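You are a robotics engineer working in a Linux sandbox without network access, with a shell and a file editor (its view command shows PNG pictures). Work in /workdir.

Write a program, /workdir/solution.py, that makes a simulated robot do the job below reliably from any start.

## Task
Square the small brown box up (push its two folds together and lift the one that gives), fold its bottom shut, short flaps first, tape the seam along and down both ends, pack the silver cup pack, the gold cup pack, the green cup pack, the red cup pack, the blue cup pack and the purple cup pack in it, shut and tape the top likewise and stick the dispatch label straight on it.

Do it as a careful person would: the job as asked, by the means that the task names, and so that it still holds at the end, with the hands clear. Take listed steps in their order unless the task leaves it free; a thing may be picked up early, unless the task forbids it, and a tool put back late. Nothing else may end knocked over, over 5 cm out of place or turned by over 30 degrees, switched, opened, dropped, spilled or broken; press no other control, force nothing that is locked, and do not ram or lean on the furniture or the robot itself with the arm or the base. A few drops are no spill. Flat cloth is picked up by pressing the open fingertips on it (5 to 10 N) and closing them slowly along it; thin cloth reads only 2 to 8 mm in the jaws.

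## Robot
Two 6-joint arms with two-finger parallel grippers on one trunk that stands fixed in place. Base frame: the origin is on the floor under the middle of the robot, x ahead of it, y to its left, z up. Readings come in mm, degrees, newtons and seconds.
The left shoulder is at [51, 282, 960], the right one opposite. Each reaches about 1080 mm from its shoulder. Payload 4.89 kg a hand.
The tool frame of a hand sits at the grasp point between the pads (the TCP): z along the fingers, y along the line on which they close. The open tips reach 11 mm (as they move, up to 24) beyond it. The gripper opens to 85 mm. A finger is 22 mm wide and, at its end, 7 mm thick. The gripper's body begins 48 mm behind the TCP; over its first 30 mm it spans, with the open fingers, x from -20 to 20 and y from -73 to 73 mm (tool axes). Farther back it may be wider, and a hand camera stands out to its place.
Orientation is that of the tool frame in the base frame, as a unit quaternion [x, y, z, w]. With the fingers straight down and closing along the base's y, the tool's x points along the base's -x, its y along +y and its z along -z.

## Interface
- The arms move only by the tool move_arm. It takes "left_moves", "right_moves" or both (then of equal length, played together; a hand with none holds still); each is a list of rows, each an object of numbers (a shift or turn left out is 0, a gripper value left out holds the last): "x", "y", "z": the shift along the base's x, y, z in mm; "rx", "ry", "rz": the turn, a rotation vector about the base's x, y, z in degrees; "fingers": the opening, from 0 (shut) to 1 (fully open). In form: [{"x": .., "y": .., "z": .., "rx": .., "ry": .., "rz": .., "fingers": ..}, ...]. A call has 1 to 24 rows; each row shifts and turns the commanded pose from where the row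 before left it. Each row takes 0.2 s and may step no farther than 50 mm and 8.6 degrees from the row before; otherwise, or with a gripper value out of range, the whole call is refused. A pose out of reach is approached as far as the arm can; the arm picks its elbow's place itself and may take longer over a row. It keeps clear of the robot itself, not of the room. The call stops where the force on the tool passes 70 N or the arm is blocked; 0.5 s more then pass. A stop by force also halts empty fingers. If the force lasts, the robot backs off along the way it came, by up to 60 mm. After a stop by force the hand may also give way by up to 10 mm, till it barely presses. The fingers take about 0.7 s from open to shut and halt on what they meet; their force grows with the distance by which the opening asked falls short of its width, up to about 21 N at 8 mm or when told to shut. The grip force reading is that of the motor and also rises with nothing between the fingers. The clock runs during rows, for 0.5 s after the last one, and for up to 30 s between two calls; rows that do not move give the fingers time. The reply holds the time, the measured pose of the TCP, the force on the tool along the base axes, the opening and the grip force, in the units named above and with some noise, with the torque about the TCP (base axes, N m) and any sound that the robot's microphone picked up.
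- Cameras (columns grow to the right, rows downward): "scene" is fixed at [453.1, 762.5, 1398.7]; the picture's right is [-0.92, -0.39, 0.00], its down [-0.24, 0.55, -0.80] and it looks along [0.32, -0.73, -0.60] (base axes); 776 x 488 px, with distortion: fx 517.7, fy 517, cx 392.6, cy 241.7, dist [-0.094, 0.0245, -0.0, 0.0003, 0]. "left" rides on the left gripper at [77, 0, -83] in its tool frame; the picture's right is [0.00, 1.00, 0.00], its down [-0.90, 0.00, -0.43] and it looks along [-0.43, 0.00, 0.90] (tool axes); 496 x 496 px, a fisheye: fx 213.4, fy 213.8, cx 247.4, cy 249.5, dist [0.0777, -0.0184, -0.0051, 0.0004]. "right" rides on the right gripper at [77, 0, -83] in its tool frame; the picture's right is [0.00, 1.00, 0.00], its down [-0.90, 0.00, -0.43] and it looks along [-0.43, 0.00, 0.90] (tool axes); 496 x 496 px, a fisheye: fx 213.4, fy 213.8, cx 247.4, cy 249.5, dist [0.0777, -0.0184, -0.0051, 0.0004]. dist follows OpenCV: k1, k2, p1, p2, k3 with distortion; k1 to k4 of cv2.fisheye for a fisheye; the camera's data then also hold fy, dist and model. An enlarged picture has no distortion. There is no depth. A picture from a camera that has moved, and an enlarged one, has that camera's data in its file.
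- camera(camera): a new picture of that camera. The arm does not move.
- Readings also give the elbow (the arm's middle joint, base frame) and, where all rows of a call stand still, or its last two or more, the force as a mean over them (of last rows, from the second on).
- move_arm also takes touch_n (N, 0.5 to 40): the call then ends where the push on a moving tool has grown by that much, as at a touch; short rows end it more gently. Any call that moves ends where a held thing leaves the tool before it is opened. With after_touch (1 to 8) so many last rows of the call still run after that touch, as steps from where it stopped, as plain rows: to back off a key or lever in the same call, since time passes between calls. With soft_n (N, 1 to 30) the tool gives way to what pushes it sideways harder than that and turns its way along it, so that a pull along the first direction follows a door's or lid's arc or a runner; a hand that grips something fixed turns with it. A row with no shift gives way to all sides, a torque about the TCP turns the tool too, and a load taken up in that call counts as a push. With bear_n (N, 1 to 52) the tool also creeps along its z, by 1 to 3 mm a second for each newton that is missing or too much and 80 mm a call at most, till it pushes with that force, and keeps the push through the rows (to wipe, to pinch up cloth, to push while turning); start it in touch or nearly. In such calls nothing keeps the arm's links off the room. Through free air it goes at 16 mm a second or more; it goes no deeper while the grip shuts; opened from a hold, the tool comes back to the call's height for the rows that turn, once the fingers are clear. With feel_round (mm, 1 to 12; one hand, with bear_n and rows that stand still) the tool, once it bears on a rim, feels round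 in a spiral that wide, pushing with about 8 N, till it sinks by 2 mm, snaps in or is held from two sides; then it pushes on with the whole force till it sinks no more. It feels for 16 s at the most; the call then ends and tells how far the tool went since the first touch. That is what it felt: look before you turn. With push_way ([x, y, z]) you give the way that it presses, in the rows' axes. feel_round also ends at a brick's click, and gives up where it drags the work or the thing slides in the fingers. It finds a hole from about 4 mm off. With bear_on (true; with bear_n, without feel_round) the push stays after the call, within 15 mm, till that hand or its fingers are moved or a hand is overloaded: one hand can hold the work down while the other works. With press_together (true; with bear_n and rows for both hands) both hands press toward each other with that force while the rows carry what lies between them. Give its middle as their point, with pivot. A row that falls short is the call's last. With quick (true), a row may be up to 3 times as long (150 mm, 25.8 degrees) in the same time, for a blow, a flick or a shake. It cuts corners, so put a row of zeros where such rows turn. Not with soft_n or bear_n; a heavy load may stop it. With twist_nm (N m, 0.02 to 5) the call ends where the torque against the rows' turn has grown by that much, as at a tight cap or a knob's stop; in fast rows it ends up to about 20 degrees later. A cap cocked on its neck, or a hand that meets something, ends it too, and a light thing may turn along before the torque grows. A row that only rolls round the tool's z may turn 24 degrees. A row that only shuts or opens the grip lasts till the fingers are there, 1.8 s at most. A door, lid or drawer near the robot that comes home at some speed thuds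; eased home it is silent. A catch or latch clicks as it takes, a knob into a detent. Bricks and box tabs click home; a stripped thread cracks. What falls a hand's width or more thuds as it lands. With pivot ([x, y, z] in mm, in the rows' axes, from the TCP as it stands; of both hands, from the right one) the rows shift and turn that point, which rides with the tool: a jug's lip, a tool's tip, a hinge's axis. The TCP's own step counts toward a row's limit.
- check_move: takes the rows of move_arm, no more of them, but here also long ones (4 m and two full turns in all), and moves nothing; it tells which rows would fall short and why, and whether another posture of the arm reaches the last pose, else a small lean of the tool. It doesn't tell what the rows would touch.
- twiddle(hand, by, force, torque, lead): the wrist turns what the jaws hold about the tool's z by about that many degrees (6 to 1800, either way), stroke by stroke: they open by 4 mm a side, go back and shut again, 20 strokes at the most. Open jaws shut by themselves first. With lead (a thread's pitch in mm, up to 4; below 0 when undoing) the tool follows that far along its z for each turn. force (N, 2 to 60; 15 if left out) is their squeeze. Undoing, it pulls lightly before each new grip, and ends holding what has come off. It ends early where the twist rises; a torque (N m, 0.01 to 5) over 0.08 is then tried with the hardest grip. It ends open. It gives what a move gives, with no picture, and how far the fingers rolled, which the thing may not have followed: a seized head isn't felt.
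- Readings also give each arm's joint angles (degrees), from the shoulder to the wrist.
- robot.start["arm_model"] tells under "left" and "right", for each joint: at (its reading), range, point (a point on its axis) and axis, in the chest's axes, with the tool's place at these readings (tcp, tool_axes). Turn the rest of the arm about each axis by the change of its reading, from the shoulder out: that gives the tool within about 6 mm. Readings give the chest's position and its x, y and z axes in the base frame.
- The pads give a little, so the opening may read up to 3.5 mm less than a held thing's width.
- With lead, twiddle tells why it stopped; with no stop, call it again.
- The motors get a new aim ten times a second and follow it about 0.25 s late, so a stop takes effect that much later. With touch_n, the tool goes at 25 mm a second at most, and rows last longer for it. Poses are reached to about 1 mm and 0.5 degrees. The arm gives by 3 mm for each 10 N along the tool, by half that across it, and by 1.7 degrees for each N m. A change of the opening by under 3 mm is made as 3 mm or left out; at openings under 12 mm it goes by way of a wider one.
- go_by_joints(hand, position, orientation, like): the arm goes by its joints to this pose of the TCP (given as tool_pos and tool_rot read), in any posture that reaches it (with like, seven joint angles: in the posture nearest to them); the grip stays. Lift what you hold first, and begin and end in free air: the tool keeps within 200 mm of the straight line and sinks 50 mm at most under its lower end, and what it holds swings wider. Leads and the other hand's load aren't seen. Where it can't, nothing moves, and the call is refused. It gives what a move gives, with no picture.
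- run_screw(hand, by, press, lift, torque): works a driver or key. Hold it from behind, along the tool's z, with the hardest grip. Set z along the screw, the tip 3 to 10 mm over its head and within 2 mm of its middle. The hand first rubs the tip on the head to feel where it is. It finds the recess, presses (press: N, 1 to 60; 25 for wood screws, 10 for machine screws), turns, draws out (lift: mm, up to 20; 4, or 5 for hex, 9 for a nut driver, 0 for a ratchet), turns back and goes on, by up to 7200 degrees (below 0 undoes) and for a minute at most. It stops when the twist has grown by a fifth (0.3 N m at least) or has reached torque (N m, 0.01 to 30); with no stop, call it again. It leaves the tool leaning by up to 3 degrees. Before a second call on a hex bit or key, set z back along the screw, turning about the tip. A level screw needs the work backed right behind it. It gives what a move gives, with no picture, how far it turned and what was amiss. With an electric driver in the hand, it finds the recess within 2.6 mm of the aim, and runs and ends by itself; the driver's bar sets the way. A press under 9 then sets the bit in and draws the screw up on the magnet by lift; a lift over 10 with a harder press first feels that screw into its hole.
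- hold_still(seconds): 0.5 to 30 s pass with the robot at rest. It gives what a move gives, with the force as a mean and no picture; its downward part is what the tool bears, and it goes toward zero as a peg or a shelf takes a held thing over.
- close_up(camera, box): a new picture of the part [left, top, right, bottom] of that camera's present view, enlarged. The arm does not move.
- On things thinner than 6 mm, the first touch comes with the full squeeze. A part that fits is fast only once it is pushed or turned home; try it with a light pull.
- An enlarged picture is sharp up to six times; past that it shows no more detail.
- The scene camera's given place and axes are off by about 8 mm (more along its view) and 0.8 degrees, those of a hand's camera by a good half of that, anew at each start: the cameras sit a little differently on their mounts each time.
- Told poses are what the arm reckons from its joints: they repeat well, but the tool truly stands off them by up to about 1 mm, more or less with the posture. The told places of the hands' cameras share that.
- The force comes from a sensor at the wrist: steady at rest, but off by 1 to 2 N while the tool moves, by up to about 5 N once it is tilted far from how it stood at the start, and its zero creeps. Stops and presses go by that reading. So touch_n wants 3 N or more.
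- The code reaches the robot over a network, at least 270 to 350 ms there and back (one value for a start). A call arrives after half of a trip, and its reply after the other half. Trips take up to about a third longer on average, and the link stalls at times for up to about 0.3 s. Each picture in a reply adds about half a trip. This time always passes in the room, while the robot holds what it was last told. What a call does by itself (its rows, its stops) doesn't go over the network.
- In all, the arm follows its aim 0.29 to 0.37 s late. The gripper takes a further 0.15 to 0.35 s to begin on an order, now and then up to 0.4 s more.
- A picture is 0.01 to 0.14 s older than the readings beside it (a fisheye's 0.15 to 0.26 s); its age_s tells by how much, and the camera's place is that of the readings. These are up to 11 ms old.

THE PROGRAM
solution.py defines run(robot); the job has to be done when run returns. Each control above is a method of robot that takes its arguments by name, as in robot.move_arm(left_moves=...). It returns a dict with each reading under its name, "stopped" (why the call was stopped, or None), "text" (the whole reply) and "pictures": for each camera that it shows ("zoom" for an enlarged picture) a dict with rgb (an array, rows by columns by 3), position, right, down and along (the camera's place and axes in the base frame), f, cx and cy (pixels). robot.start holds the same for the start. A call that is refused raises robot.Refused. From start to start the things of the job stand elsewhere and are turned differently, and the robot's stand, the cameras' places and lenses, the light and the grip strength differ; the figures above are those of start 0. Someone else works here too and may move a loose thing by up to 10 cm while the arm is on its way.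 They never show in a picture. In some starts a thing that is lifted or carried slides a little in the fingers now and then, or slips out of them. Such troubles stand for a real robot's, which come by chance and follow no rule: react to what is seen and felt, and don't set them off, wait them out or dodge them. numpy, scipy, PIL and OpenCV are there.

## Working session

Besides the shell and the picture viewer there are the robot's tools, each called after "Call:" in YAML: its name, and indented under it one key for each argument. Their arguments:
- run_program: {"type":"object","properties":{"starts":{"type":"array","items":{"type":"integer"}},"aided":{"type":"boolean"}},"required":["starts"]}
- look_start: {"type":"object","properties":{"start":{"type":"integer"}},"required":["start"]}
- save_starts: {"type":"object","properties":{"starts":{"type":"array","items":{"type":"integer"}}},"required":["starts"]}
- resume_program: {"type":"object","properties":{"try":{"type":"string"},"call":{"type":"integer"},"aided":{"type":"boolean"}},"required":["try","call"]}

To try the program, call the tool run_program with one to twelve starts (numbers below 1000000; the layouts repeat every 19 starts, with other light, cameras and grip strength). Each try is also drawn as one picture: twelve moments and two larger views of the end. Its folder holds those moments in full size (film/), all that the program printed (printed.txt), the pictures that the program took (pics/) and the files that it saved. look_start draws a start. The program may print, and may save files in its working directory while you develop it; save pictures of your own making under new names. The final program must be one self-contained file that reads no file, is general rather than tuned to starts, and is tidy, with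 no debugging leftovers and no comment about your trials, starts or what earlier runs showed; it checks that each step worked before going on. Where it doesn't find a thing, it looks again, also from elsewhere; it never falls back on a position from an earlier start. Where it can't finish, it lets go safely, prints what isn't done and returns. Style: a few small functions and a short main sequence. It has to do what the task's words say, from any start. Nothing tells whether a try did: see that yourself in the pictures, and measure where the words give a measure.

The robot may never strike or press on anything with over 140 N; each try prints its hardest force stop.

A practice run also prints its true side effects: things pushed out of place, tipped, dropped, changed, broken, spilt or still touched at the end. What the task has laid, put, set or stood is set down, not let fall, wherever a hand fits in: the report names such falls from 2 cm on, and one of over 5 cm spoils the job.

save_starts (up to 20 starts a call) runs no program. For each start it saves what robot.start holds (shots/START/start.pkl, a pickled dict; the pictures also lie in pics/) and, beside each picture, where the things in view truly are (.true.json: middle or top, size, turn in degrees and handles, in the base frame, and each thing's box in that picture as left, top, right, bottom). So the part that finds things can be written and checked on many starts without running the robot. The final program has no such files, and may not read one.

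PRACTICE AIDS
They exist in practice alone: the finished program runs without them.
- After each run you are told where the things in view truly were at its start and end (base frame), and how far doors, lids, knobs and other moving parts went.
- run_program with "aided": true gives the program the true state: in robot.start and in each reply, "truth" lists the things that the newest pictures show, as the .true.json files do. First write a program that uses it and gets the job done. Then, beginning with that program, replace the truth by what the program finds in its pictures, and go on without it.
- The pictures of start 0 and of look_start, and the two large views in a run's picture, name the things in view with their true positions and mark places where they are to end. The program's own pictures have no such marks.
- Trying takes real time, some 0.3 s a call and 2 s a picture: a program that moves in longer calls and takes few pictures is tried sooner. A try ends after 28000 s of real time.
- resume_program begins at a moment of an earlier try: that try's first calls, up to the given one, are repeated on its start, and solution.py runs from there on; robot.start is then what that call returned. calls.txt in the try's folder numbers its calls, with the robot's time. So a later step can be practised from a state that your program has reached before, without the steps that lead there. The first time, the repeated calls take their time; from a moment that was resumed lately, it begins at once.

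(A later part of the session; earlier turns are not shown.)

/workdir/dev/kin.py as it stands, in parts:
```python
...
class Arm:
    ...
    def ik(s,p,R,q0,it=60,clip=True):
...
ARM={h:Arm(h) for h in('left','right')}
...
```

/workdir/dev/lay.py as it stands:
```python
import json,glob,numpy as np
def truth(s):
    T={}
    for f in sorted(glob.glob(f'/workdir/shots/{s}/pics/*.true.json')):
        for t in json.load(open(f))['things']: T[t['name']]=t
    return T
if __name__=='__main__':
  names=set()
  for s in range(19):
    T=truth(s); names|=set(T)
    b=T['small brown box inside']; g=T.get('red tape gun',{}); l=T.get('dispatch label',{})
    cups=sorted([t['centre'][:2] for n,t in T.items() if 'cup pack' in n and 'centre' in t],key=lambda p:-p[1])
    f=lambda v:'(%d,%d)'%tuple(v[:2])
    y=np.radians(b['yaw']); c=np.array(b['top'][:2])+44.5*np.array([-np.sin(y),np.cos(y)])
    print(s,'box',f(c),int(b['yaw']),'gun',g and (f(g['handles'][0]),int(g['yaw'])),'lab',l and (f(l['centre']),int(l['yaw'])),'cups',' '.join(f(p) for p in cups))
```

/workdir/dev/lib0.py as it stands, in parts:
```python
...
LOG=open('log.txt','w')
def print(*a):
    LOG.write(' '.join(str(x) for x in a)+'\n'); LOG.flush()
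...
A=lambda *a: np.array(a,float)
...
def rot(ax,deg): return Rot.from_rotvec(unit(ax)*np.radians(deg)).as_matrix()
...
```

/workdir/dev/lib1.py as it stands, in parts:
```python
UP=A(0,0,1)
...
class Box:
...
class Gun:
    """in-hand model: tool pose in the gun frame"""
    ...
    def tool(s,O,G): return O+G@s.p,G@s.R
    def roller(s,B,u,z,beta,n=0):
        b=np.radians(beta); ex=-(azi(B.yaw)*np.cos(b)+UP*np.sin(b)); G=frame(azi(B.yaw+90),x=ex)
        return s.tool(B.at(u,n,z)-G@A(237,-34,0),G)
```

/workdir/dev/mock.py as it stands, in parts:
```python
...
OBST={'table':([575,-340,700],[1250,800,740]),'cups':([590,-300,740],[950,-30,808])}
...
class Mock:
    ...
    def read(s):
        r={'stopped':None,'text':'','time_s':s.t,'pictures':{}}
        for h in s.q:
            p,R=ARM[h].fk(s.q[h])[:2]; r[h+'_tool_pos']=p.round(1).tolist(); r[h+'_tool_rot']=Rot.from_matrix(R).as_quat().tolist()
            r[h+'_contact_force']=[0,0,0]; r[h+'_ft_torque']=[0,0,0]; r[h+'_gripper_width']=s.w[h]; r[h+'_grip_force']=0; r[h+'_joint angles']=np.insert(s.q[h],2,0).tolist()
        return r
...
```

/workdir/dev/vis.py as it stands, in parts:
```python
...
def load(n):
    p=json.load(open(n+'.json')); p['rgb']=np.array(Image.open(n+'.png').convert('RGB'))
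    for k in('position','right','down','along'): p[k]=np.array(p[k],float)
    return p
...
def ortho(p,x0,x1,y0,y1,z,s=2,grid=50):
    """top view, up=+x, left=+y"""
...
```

View /tmp/m.png

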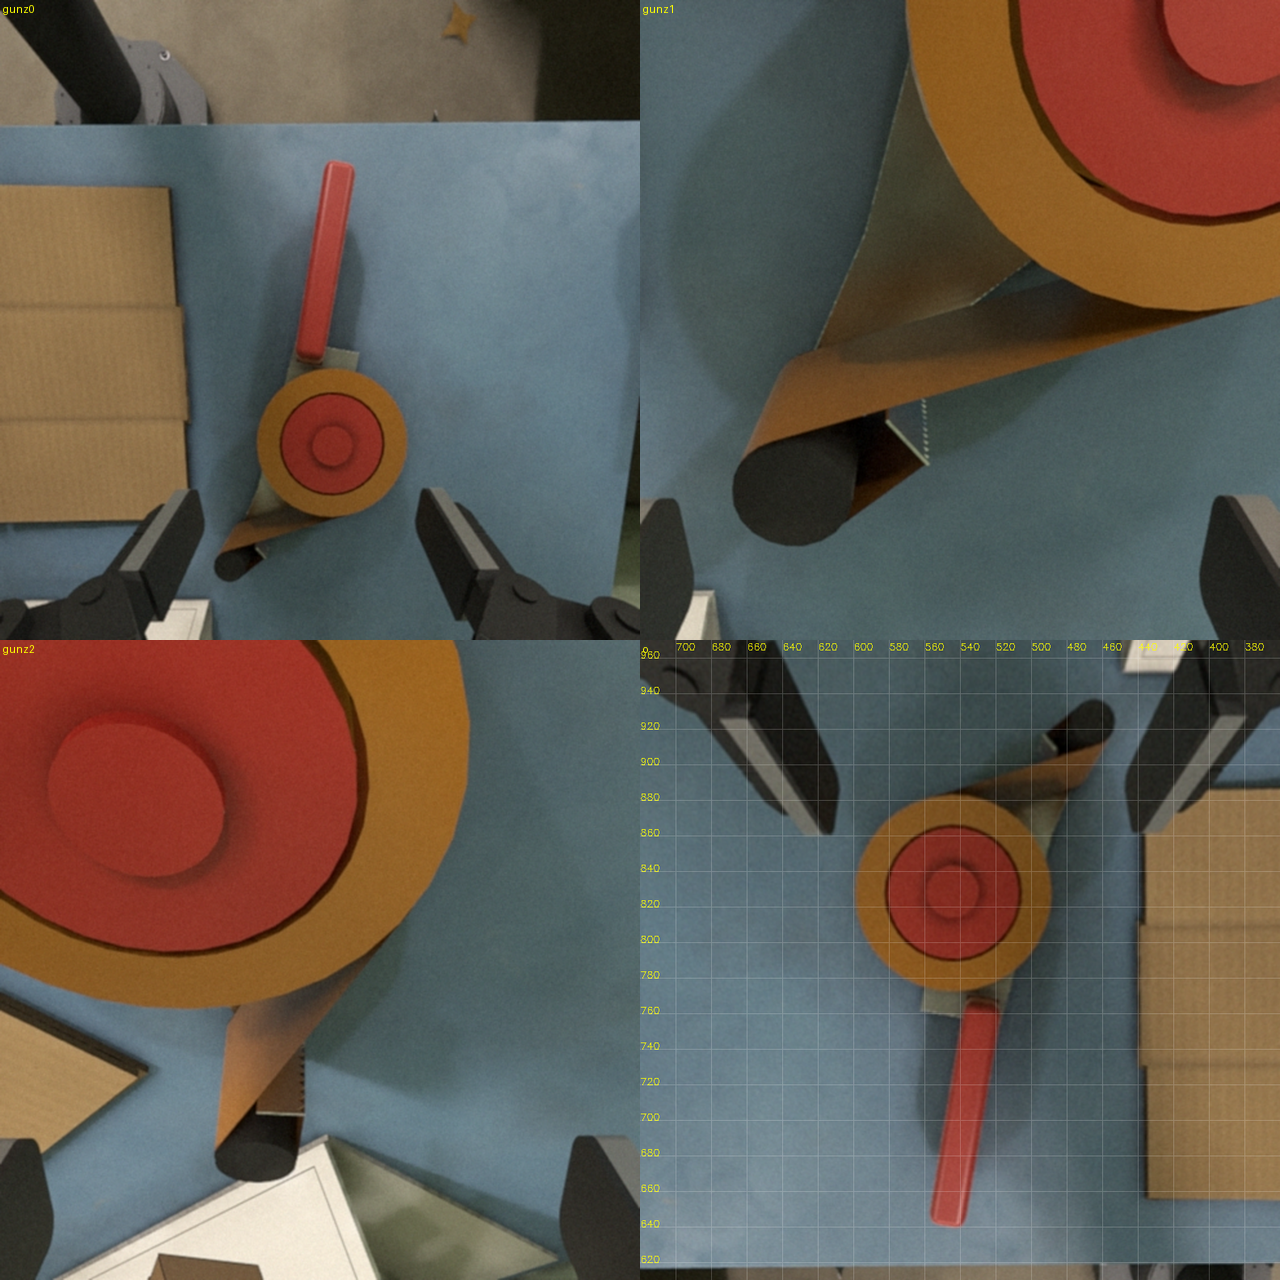

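```bash
cd /workdir/dev; cat kin.py; cat > scan_gun.py <<'E'
import numpy as np,os
os.chdir('/tmp')
exec(open('/workdir/dev/lib0.py').read().replace("def print(","def _p(")); exec(open('/workdir/dev/lib1.py').read())
from kin import ARM
from mock import clear,OBST
L=ARM['left']
for yaw in (20,30):
 for t in (60,70,80,90,105,120):
  for bx,by in((690,150),(740,170)):
    g=Gun(50,t); B=Box(bx,by,932,yaw)
    q=np.array([3.6,14.7,85.1,99.9,90,3.6]); O=A(694,541,769)
    def pitched(a): G=rot(UP,-10)@rot([0,1,0],a)@rot([1,0,0],-a*.6); return g.tool(O+A(0,0,15+270*np.sin(np.radians(a))),G)
    W=[pitched(a) for a in(0,15,30,45)]+[g.roller(B,-80,-40,100,240),g.roller(B,-175,-40,105,130),g.roller(B,-175,-55,110),g.roller(B,-140,-55,110),g.roller(B,-100,9,105),g.roller(B,0,9,85),g.roller(B,120,9,50),g.roller(B,141,0,35),g.roller(B,141,-55,35),g.roller(B,145,-55,65)]
    out=[];Q=[];prev=None;E=0;s5=1
    for P in W:
        for s in np.linspace(0,1,7)[1:] if prev else [1]:
            p=P[0] if not prev else prev[0]+(P[0]-prev[0])*s
            R=P[1] if not prev else Rot.from_rotvec(Rot.from_matrix(P[1]@prev[1].T).as_rotvec()*s).as_matrix()@prev[1]
            q,e=L.ik(p,R,q,60 if prev else 200); E=max(E,e); s5=min(s5,abs(np.sin(np.radians(q[4])))); Q.append(q.copy())
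        prev=P
    Q=np.array(Q)
    print(yaw,t,bx,'err%.0f s5=%.2f'%(E,s5),'min',Q.min(0).round().astype(int),'max',Q.max(0).round().astype(int))
E
./py scan_gun.py
```

```text
import numpy as np,pickle
from scipy.spatial.transform import Rotation as Rot
M=pickle.load(open('/workdir/shots/0/start.pkl','rb'))['arm_model']
IDX=[0,1,3,4,5,6]
def rv(a,t):
    K=np.array([[0,-a[2],a[1]],[a[2],0,-a[0]],[-a[1],a[0],0]]); return np.eye(3)+np.sin(t)*K+(1-np.cos(t))*K@K
class Arm:
    def __init__(s,h):
        m=M[h]; s.h=h
        s.at=np.array(m['at'])[IDX]; s.P=np.array(m['point'])[IDX]+[0,0,960]; s.Ax=np.array(m['axis'])[IDX]; s.Ax/=np.linalg.norm(s.Ax,axis=1)[:,None]
        s.rng=np.array(m['range'])[IDX]; s.tcp=np.array(m['tcp'])+[0,0,960]; s.R0=Rot.from_matrix(np.array(m['tool_axes']).T).as_matrix()
    def fk(s,q):
        R=np.eye(3);t=np.zeros(3);P=[];Ax=[]
        for i in range(6):
            P.append(R@s.P[i]+t);Ax.append(R@s.Ax[i])
            r=rv(s.Ax[i],np.radians(q[i]-s.at[i])); t=t+R@(s.P[i]-r@s.P[i]); R=R@r
        return R@s.tcp+t,R@s.R0,np.array(P),np.array(Ax)
    def ik(s,p,R,q0,it=60,clip=True):
        q=np.array(q0,float)
        for _ in range(it):
            pp,RR,P,Ax=s.fk(q)
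            e=np.r_[(p-pp)/300,Rot.from_matrix(R@RR.T).as_rotvec()]
            if np.linalg.norm(e)<1e-4: break
            J=np.r_[np.cross(Ax,pp-P).T/300,Ax.T]
            d=np.linalg.solve(J.T@J+1e-4*np.eye(6),J.T@e); d*=min(1,0.3/np.abs(d).max())
            q+=np.degrees(d)
            if clip: q=np.clip(q,s.rng[:,0],s.rng[:,1])
        return q,np.linalg.norm(e)*300
    def allik(s,p,R,n=40):
        rs=np.random.RandomState(0); out=[]
        for _ in range(n):
            q,e=s.ik(p,R,rs.uniform(s.rng[:,0],s.rng[:,1]))
            if e<1 and not any(np.abs(q-o).max()<2 for o in out): out.append(q)
        return out
ARM={h:Arm(h) for h in('left','right')}
if __name__=='__main__':
    np.set_printoptions(precision=1,suppress=True)
    print(ARM['left'].fk([-25.3,9.3,87.9,97.1,89.8,-25.3])[:3])
    print(ARM['right'].fk([1,54.9,25.2,80.1,90,1])[:3])
20 60 690 err498 s5=0.40 min [-41 -37   2  -8  24 -33] max [  9  96 150 192  78 128]
20 60 740 err966 s5=0.38 min [-38 -26   2 -66  22 -33] max [  4 112 145 188  78 124]
20 70 690 err30 s5=0.26 min [-43 -37   2  34  15 -33] max [  5  75 154 210  81 131]
20 70 740 err408 s5=0.26 min [-40 -24   2   6  15 -33] max [  0  96 148 204  81 127]
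20 80 690 err0 s5=0.10 min [-45 -32  34  49   6 -32] max [  1  58 157 232  85 140]
20 80 740 err0 s5=0.11 min [-42 -21  19  49   6 -32] max [ -2  69 150 225  85 137]
20 90 690 err69 s5=0.01 min [-45 -15   2 -17 -20 -30] max [  0  78 137 130  90  56]
20 90 740 err380 s5=0.01 min [-42  -6   2 -33 -16 -30] max [ -4  92 130 130  90  58]
20 105 690 err677 s5=0.25 min [ -43   11    2  -66   14 -157] max [  0 112 131 109  97 -21]
20 105 740 err677 s5=0.25 min [ -40   18    2  -66   14 -150] max [ -3 112 122 109  97 -21]
20 120 690 err663 s5=0.48 min [ -38   27    2  -66   29 -136] max [  2 112 127  87 103 -20]
20 120 740 err663 s5=0.48 min [ -36   32    2  -66   28 -130] max [ -1 112 118  87 103 -20]
30 60 690 err0 s5=0.34 min [-39 -39  28  55  20 -33] max [ 21  60 152 202  78 143]
30 60 740 err178 s5=0.34 min [-36 -26   2  23  20 -33] max [ 15  88 148 200  78 140]
30 70 690 err0 s5=0.20 min [-43 -39  50  65  12 -33] max [ 17  53 158 220  81 146]
30 70 740 err0 s5=0.20 min [-39 -24  32  65  12 -33] max [ 12  63 152 217  81 143]
30 80 690 err62 s5=0.13 min [-46 -37  34  49   8 -32] max [ 14  59 161 239  85 175]
30 80 740 err52 s5=0.13 min [-41 -22  34  49   7 -32] max [  9  66 154 235  85 175]
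30 90 690 err22 s5=0.02 min [-46 -21   2   6 -42 -30] max [ 12  75 140 130  90  55]
30 90 740 err22 s5=0.03 min [-42 -12   2 -14 -37 -30] max [  7  75 135 130  90  55]
30 105 690 err677 s5=0.25 min [ -43    9    2  -66   15 -175] max [ 10 112 138 109  97 -21]
30 105 740 err677 s5=0.25 min [ -40   18    2  -66   15 -175] max [  6 112 130 109  97 -21]
30 120 690 err663 s5=0.49 min [ -38   26    2  -66   29 -164] max [ 11 112 131  87 103 -20]
30 120 740 err663 s5=0.49 min [ -35   32    2  -66   29 -159] max [  7 112 123  87 103 -20]
```

```bash
cd /workdir/dev; sed -i 's/for yaw in (20,30)/for yaw in (25,30,35,40,45)/; s/for t in (60,70,80,90,105,120)/for t in (55,60,65,70)/; s/((690,150),(740,170))/((710,150),)/' scan_gun.py; ./py scan_gun.py
```

```text
25 55 710 err628 s5=0.44 min [-36 -31   2 -23  26 -32] max [ 17 107 147 190  76 135]
25 60 710 err299 s5=0.37 min [-38 -31   2  12  22 -33] max [ 14  91 150 198  78 136]
25 65 710 err168 s5=0.29 min [-40 -31   2  37  17 -33] max [ 12  78 152 207  80 137]
25 70 710 err0 s5=0.22 min [-41 -30  27  62  13 -33] max [ 10  63 154 216  81 139]
30 55 710 err70 s5=0.41 min [-34 -32   2  25  24 -32] max [ 22  83 148 193  76 142]
30 60 710 err0 s5=0.34 min [-36 -33  14  49  20 -33] max [ 20  67 150 202  78 143]
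30 65 710 err0 s5=0.27 min [-38 -32  33  67  16 -33] max [ 18  60 153 210  80 144]
30 70 710 err0 s5=0.20 min [-40 -32  46  65  12 -33] max [ 16  56 155 219  81 145]
35 55 710 err0 s5=0.38 min [-32 -35  24  55  22 -32] max [ 27  61 148 195  78 148]
35 60 710 err0 s5=0.31 min [-34 -36  38  70  18 -33] max [ 25  57 151 203  78 148]
35 65 710 err0 s5=0.25 min [-36 -36  50  72  14 -33] max [ 23  54 154 211  80 149]
35 70 710 err0 s5=0.20 min [-38 -36  50  65  11 -33] max [ 22  53 156 220  81 155]
40 55 710 err0 s5=0.36 min [-31 -37  43  72  21 -32] max [ 31  54 149 195  85 153]
40 60 710 err0 s5=0.30 min [-33 -37  53  80  17 -33] max [ 29  51 152 203  82 153]
40 65 710 err0 s5=0.24 min [-34 -37  56  72  14 -33] max [ 28  50 155 211  80 155]
40 70 710 err0 s5=0.21 min [-36 -35  50  65  12 -33] max [ 27  51 157 220  81 166]
45 55 710 err0 s5=0.34 min [-30 -35  57  87  20 -32] max [ 34  48 150 194  92 157]
45 60 710 err0 s5=0.29 min [-31 -34  63  80  17 -33] max [ 33  47 153 202  89 157]
45 65 710 err0 s5=0.25 min [-33 -32  56  72  14 -33] max [ 32  47 156 211  86 163]
45 70 710 err29 s5=0.23 min [-34 -29  50  65  14 -33] max [ 31  50 159 220  83 175]
```

```bash
cd /workdir/dev
./py - <<'E'
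import lay,numpy as np
az=lambda a:np.array([np.cos(np.radians(a)),np.sin(np.radians(a))])
for s in range(19):
    T=lay.truth(s); b=T['small brown box inside']; g=T['red tape gun']; l=T.get('dispatch label')
    cups=np.array([t['centre'][:2] for n,t in T.items() if 'cup pack' in n and 'centre' in t])
    y=b['yaw']; c=np.array(b['top'][:2])+44.5*az(y+90); e=az(y+180); f=az(y+90)
    Lf=c+130*e; Rf=c-310*e
    rel=np.c_[(cups-Rf)@-e,(cups-Rf)@f]; k=np.argsort(np.hypot(rel[:,0],np.maximum(0,abs(rel[:,1])-50)))[:2]
    O=np.array(g['handles'][0][:2]); gx=az(g['yaw']); gy=az(g['yaw']+90)
    pts=np.array([O+gx*a+gy*b_ for a,b_ in((-60,-11),(0,-11),(72,-11),(129,-30),(237,-45))]); rg=np.c_[(pts-Lf)@e,(pts-Lf)@f]
    print(s,'c',c.round().astype(int),'yaw',int(y),'Rfold',Rf.round().astype(int),'reach %.0f'%np.linalg.norm(Rf-[60,-420]),'cups',rel[k].round().astype(int).tolist(),'ymax %.0f'%cups[:,1].max(),'gun gap %.0f'%rg[:,0].min(),'gun ymin %.0f'%pts[:,1].min(),'n',len(cups))
E
```

```text
Traceback (most recent call last):
  File "<stdin>", line 4, in <module>
KeyError: 'red tape gun'
```

```bash
cd /workdir/dev; ./py - <<'E'
import lay,numpy as np
az=lambda a:np.array([np.cos(np.radians(a)),np.sin(np.radians(a))])
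for s in range(19):
    T=lay.truth(s); b=T['small brown box inside']; g=T.get('red tape gun'); l=T.get('dispatch label')
    cups=np.array([t['centre'][:2] for n,t in T.items() if 'cup pack' in n and 'centre' in t])
    y=b['yaw']; c=np.array(b['top'][:2])+44.5*az(y+90); e=az(y+180); f=az(y+90)
    Lf=c+130*e; Rf=c-310*e
    rel=np.c_[(cups-Rf)@-e,(cups-Rf)@f]; k=np.argsort(np.hypot(rel[:,0],np.maximum(0,abs(rel[:,1])-50)))[:2]
    gg=''
    if g:
      O=np.array(g['handles'][0][:2]); gx=az(g['yaw']); gy=az(g['yaw']+90)
      pts=np.array([O+gx*a+gy*b_ for a,b_ in((-60,-11),(0,-11),(72,-11),(129,-30),(237,-45))]); rg=np.c_[(pts-Lf)@e,(pts-Lf)@f]; gg='gun %s %d gap %.0f ymin %.0f'%(O.astype(int),g['yaw'],rg[:,0].min(),pts[:,1].min())
    print(s,'c',c.round().astype(int),'yaw',int(y),'Rf',Rf.round().astype(int),'r%.0f'%np.linalg.norm(Rf-[60,-420]),'cups',rel[k].round().astype(int).tolist(),'ymax %.0f'%cups[:,1].max(),gg,'n',len(cups),'lab',l and (l['centre'][:2],l['yaw']))
E
```

```text
0 c [687 270] yaw -75 Rf [767 -30] r808 cups [[32, -93], [86, 54]] ymax -85  n 6 lab ([962.0, -104.0], -86.0)
1 c [764 290] yaw -90 Rf [764 -20] r810 cups [[54, -30], [75, 66]] ymax -74  n 6 lab ([940.0, -130.0], -90.0)
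2 c [693 362] yaw -85 Rf [720  53] r812 cups [[71, -19], [55, -102]] ymax -11  n 6 lab ([971.0, -72.0], -70.0)
3 c [764 290] yaw -90 Rf [764 -20] r810 cups [[56, 60], [75, -20]] ymax -75  n 6 lab ([940.0, -130.0], -90.0)
4 c [762 316] yaw -95 Rf [735   7] r799 cups [[29, -57], [80, 50]] ymax -17  n 6 lab ([1044.0, -36.0], -115.0)
5 c [752 251] yaw -90 Rf [752 -59] r780 cups [[44, -48], [42, 92]] ymax -101  n 6 lab ([1008.0, -129.0], -85.0)
6 c [764 290] yaw -90 Rf [764 -20] r810 cups [[56, 90], [75, -20]] ymax -76  n 6 lab ([940.0, -130.0], -90.0)
7 c [764 290] yaw -90 Rf [764 -20] r810 cups [[65, -18], [41, 100]] ymax -61  n 6 lab ([940.0, -130.0], -90.0)
8 c [800 281] yaw -105 Rf [720 -18] r773 cups [[48, 10], [30, 114]] ymax -67  n 6 lab ([992.0, -115.0], -65.0)
9 c [771 325] yaw -97 Rf [733  17] r803 cups [[80, -20], [81, 66]] ymax -60  n 6 lab ([1019.0, -60.0], -81.0)
10 c [811 244] yaw -106 Rf [725 -54] r759 cups [[96, -29], [112, 77]] ymax -139  n 6 lab ([1019.0, -190.0], -77.0)
11 c [728 224] yaw -85 Rf [755 -85] r772 cups [[91, -64], [99, 30]] ymax -181  n 6 lab ([1004.0, -177.0], -69.0)
12 c [761 246] yaw -68 Rf [877 -42] r901 cups [[68, -42], [52, -147]] ymax -121  n 6 lab ([1037.0, -180.0], -62.0)
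13 c [811 255] yaw -101 Rf [752 -50] r784 cups [[59, 48], [89, -89]] ymax -40  n 6 lab ([993.0, -183.0], -79.0)
14 c [760 328] yaw -94 Rf [739  19] r808 cups [[68, 46], [63, 119]] ymax -52  n 6 lab ([961.0, -125.0], -66.0)
15 c [754 263] yaw -93 Rf [738 -47] r774 cups [[34, -15], [135, -48]] ymax -80  n 6 lab ([1061.0, -137.0], -87.0)
16 c [739 287] yaw -73 Rf [829  -9] r872 cups [[29, -99], [100, -23]] ymax -66  n 6 lab ([950.0, -127.0], -82.0)
17 c [769 214] yaw -96 Rf [737 -94] r751 cups [[29, 9], [35, -84]] ymax -120  n 6 lab ([945.0, -146.0], -88.0)
18 c [764 340] yaw -90 Rf [764  30] r836 cups [[51, 82], [75, -20]] ymax -21  n 6 lab ([940.0, -80.0], -90.0)
```

```bash
cd /workdir/dev; ls ../shots/0 ../shots/0/pics; ./py - <<'E'
import vis,numpy as np,glob,cv2
from PIL import Image
out=[]
for s in (0,2,4,8,10,12,15,17):
    f=glob.glob(f'/workdir/shots/{s}/pics/*left.png')[0][:-4]; p=vis.load(f)
    im=vis.ortho(p,560,1100,-100,900,770,s=0.6,grid=100); cv2.putText(im,str(s),(280,320),0,.8,(255,255,255),2); out.append(im)
Image.fromarray(np.vstack([np.hstack(out[i:i+2]) for i in range(0,8,2)])).save('/tmp/m.png')
E
```

```text
../shots/0:
pics
start.pkl

../shots/0/pics:
000_left.json
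000_left.png
000_left.true.json
000_right.json
000_right.png
000_right.true.json
000_scene.json
000_scene.png
000_scene.true.json
```

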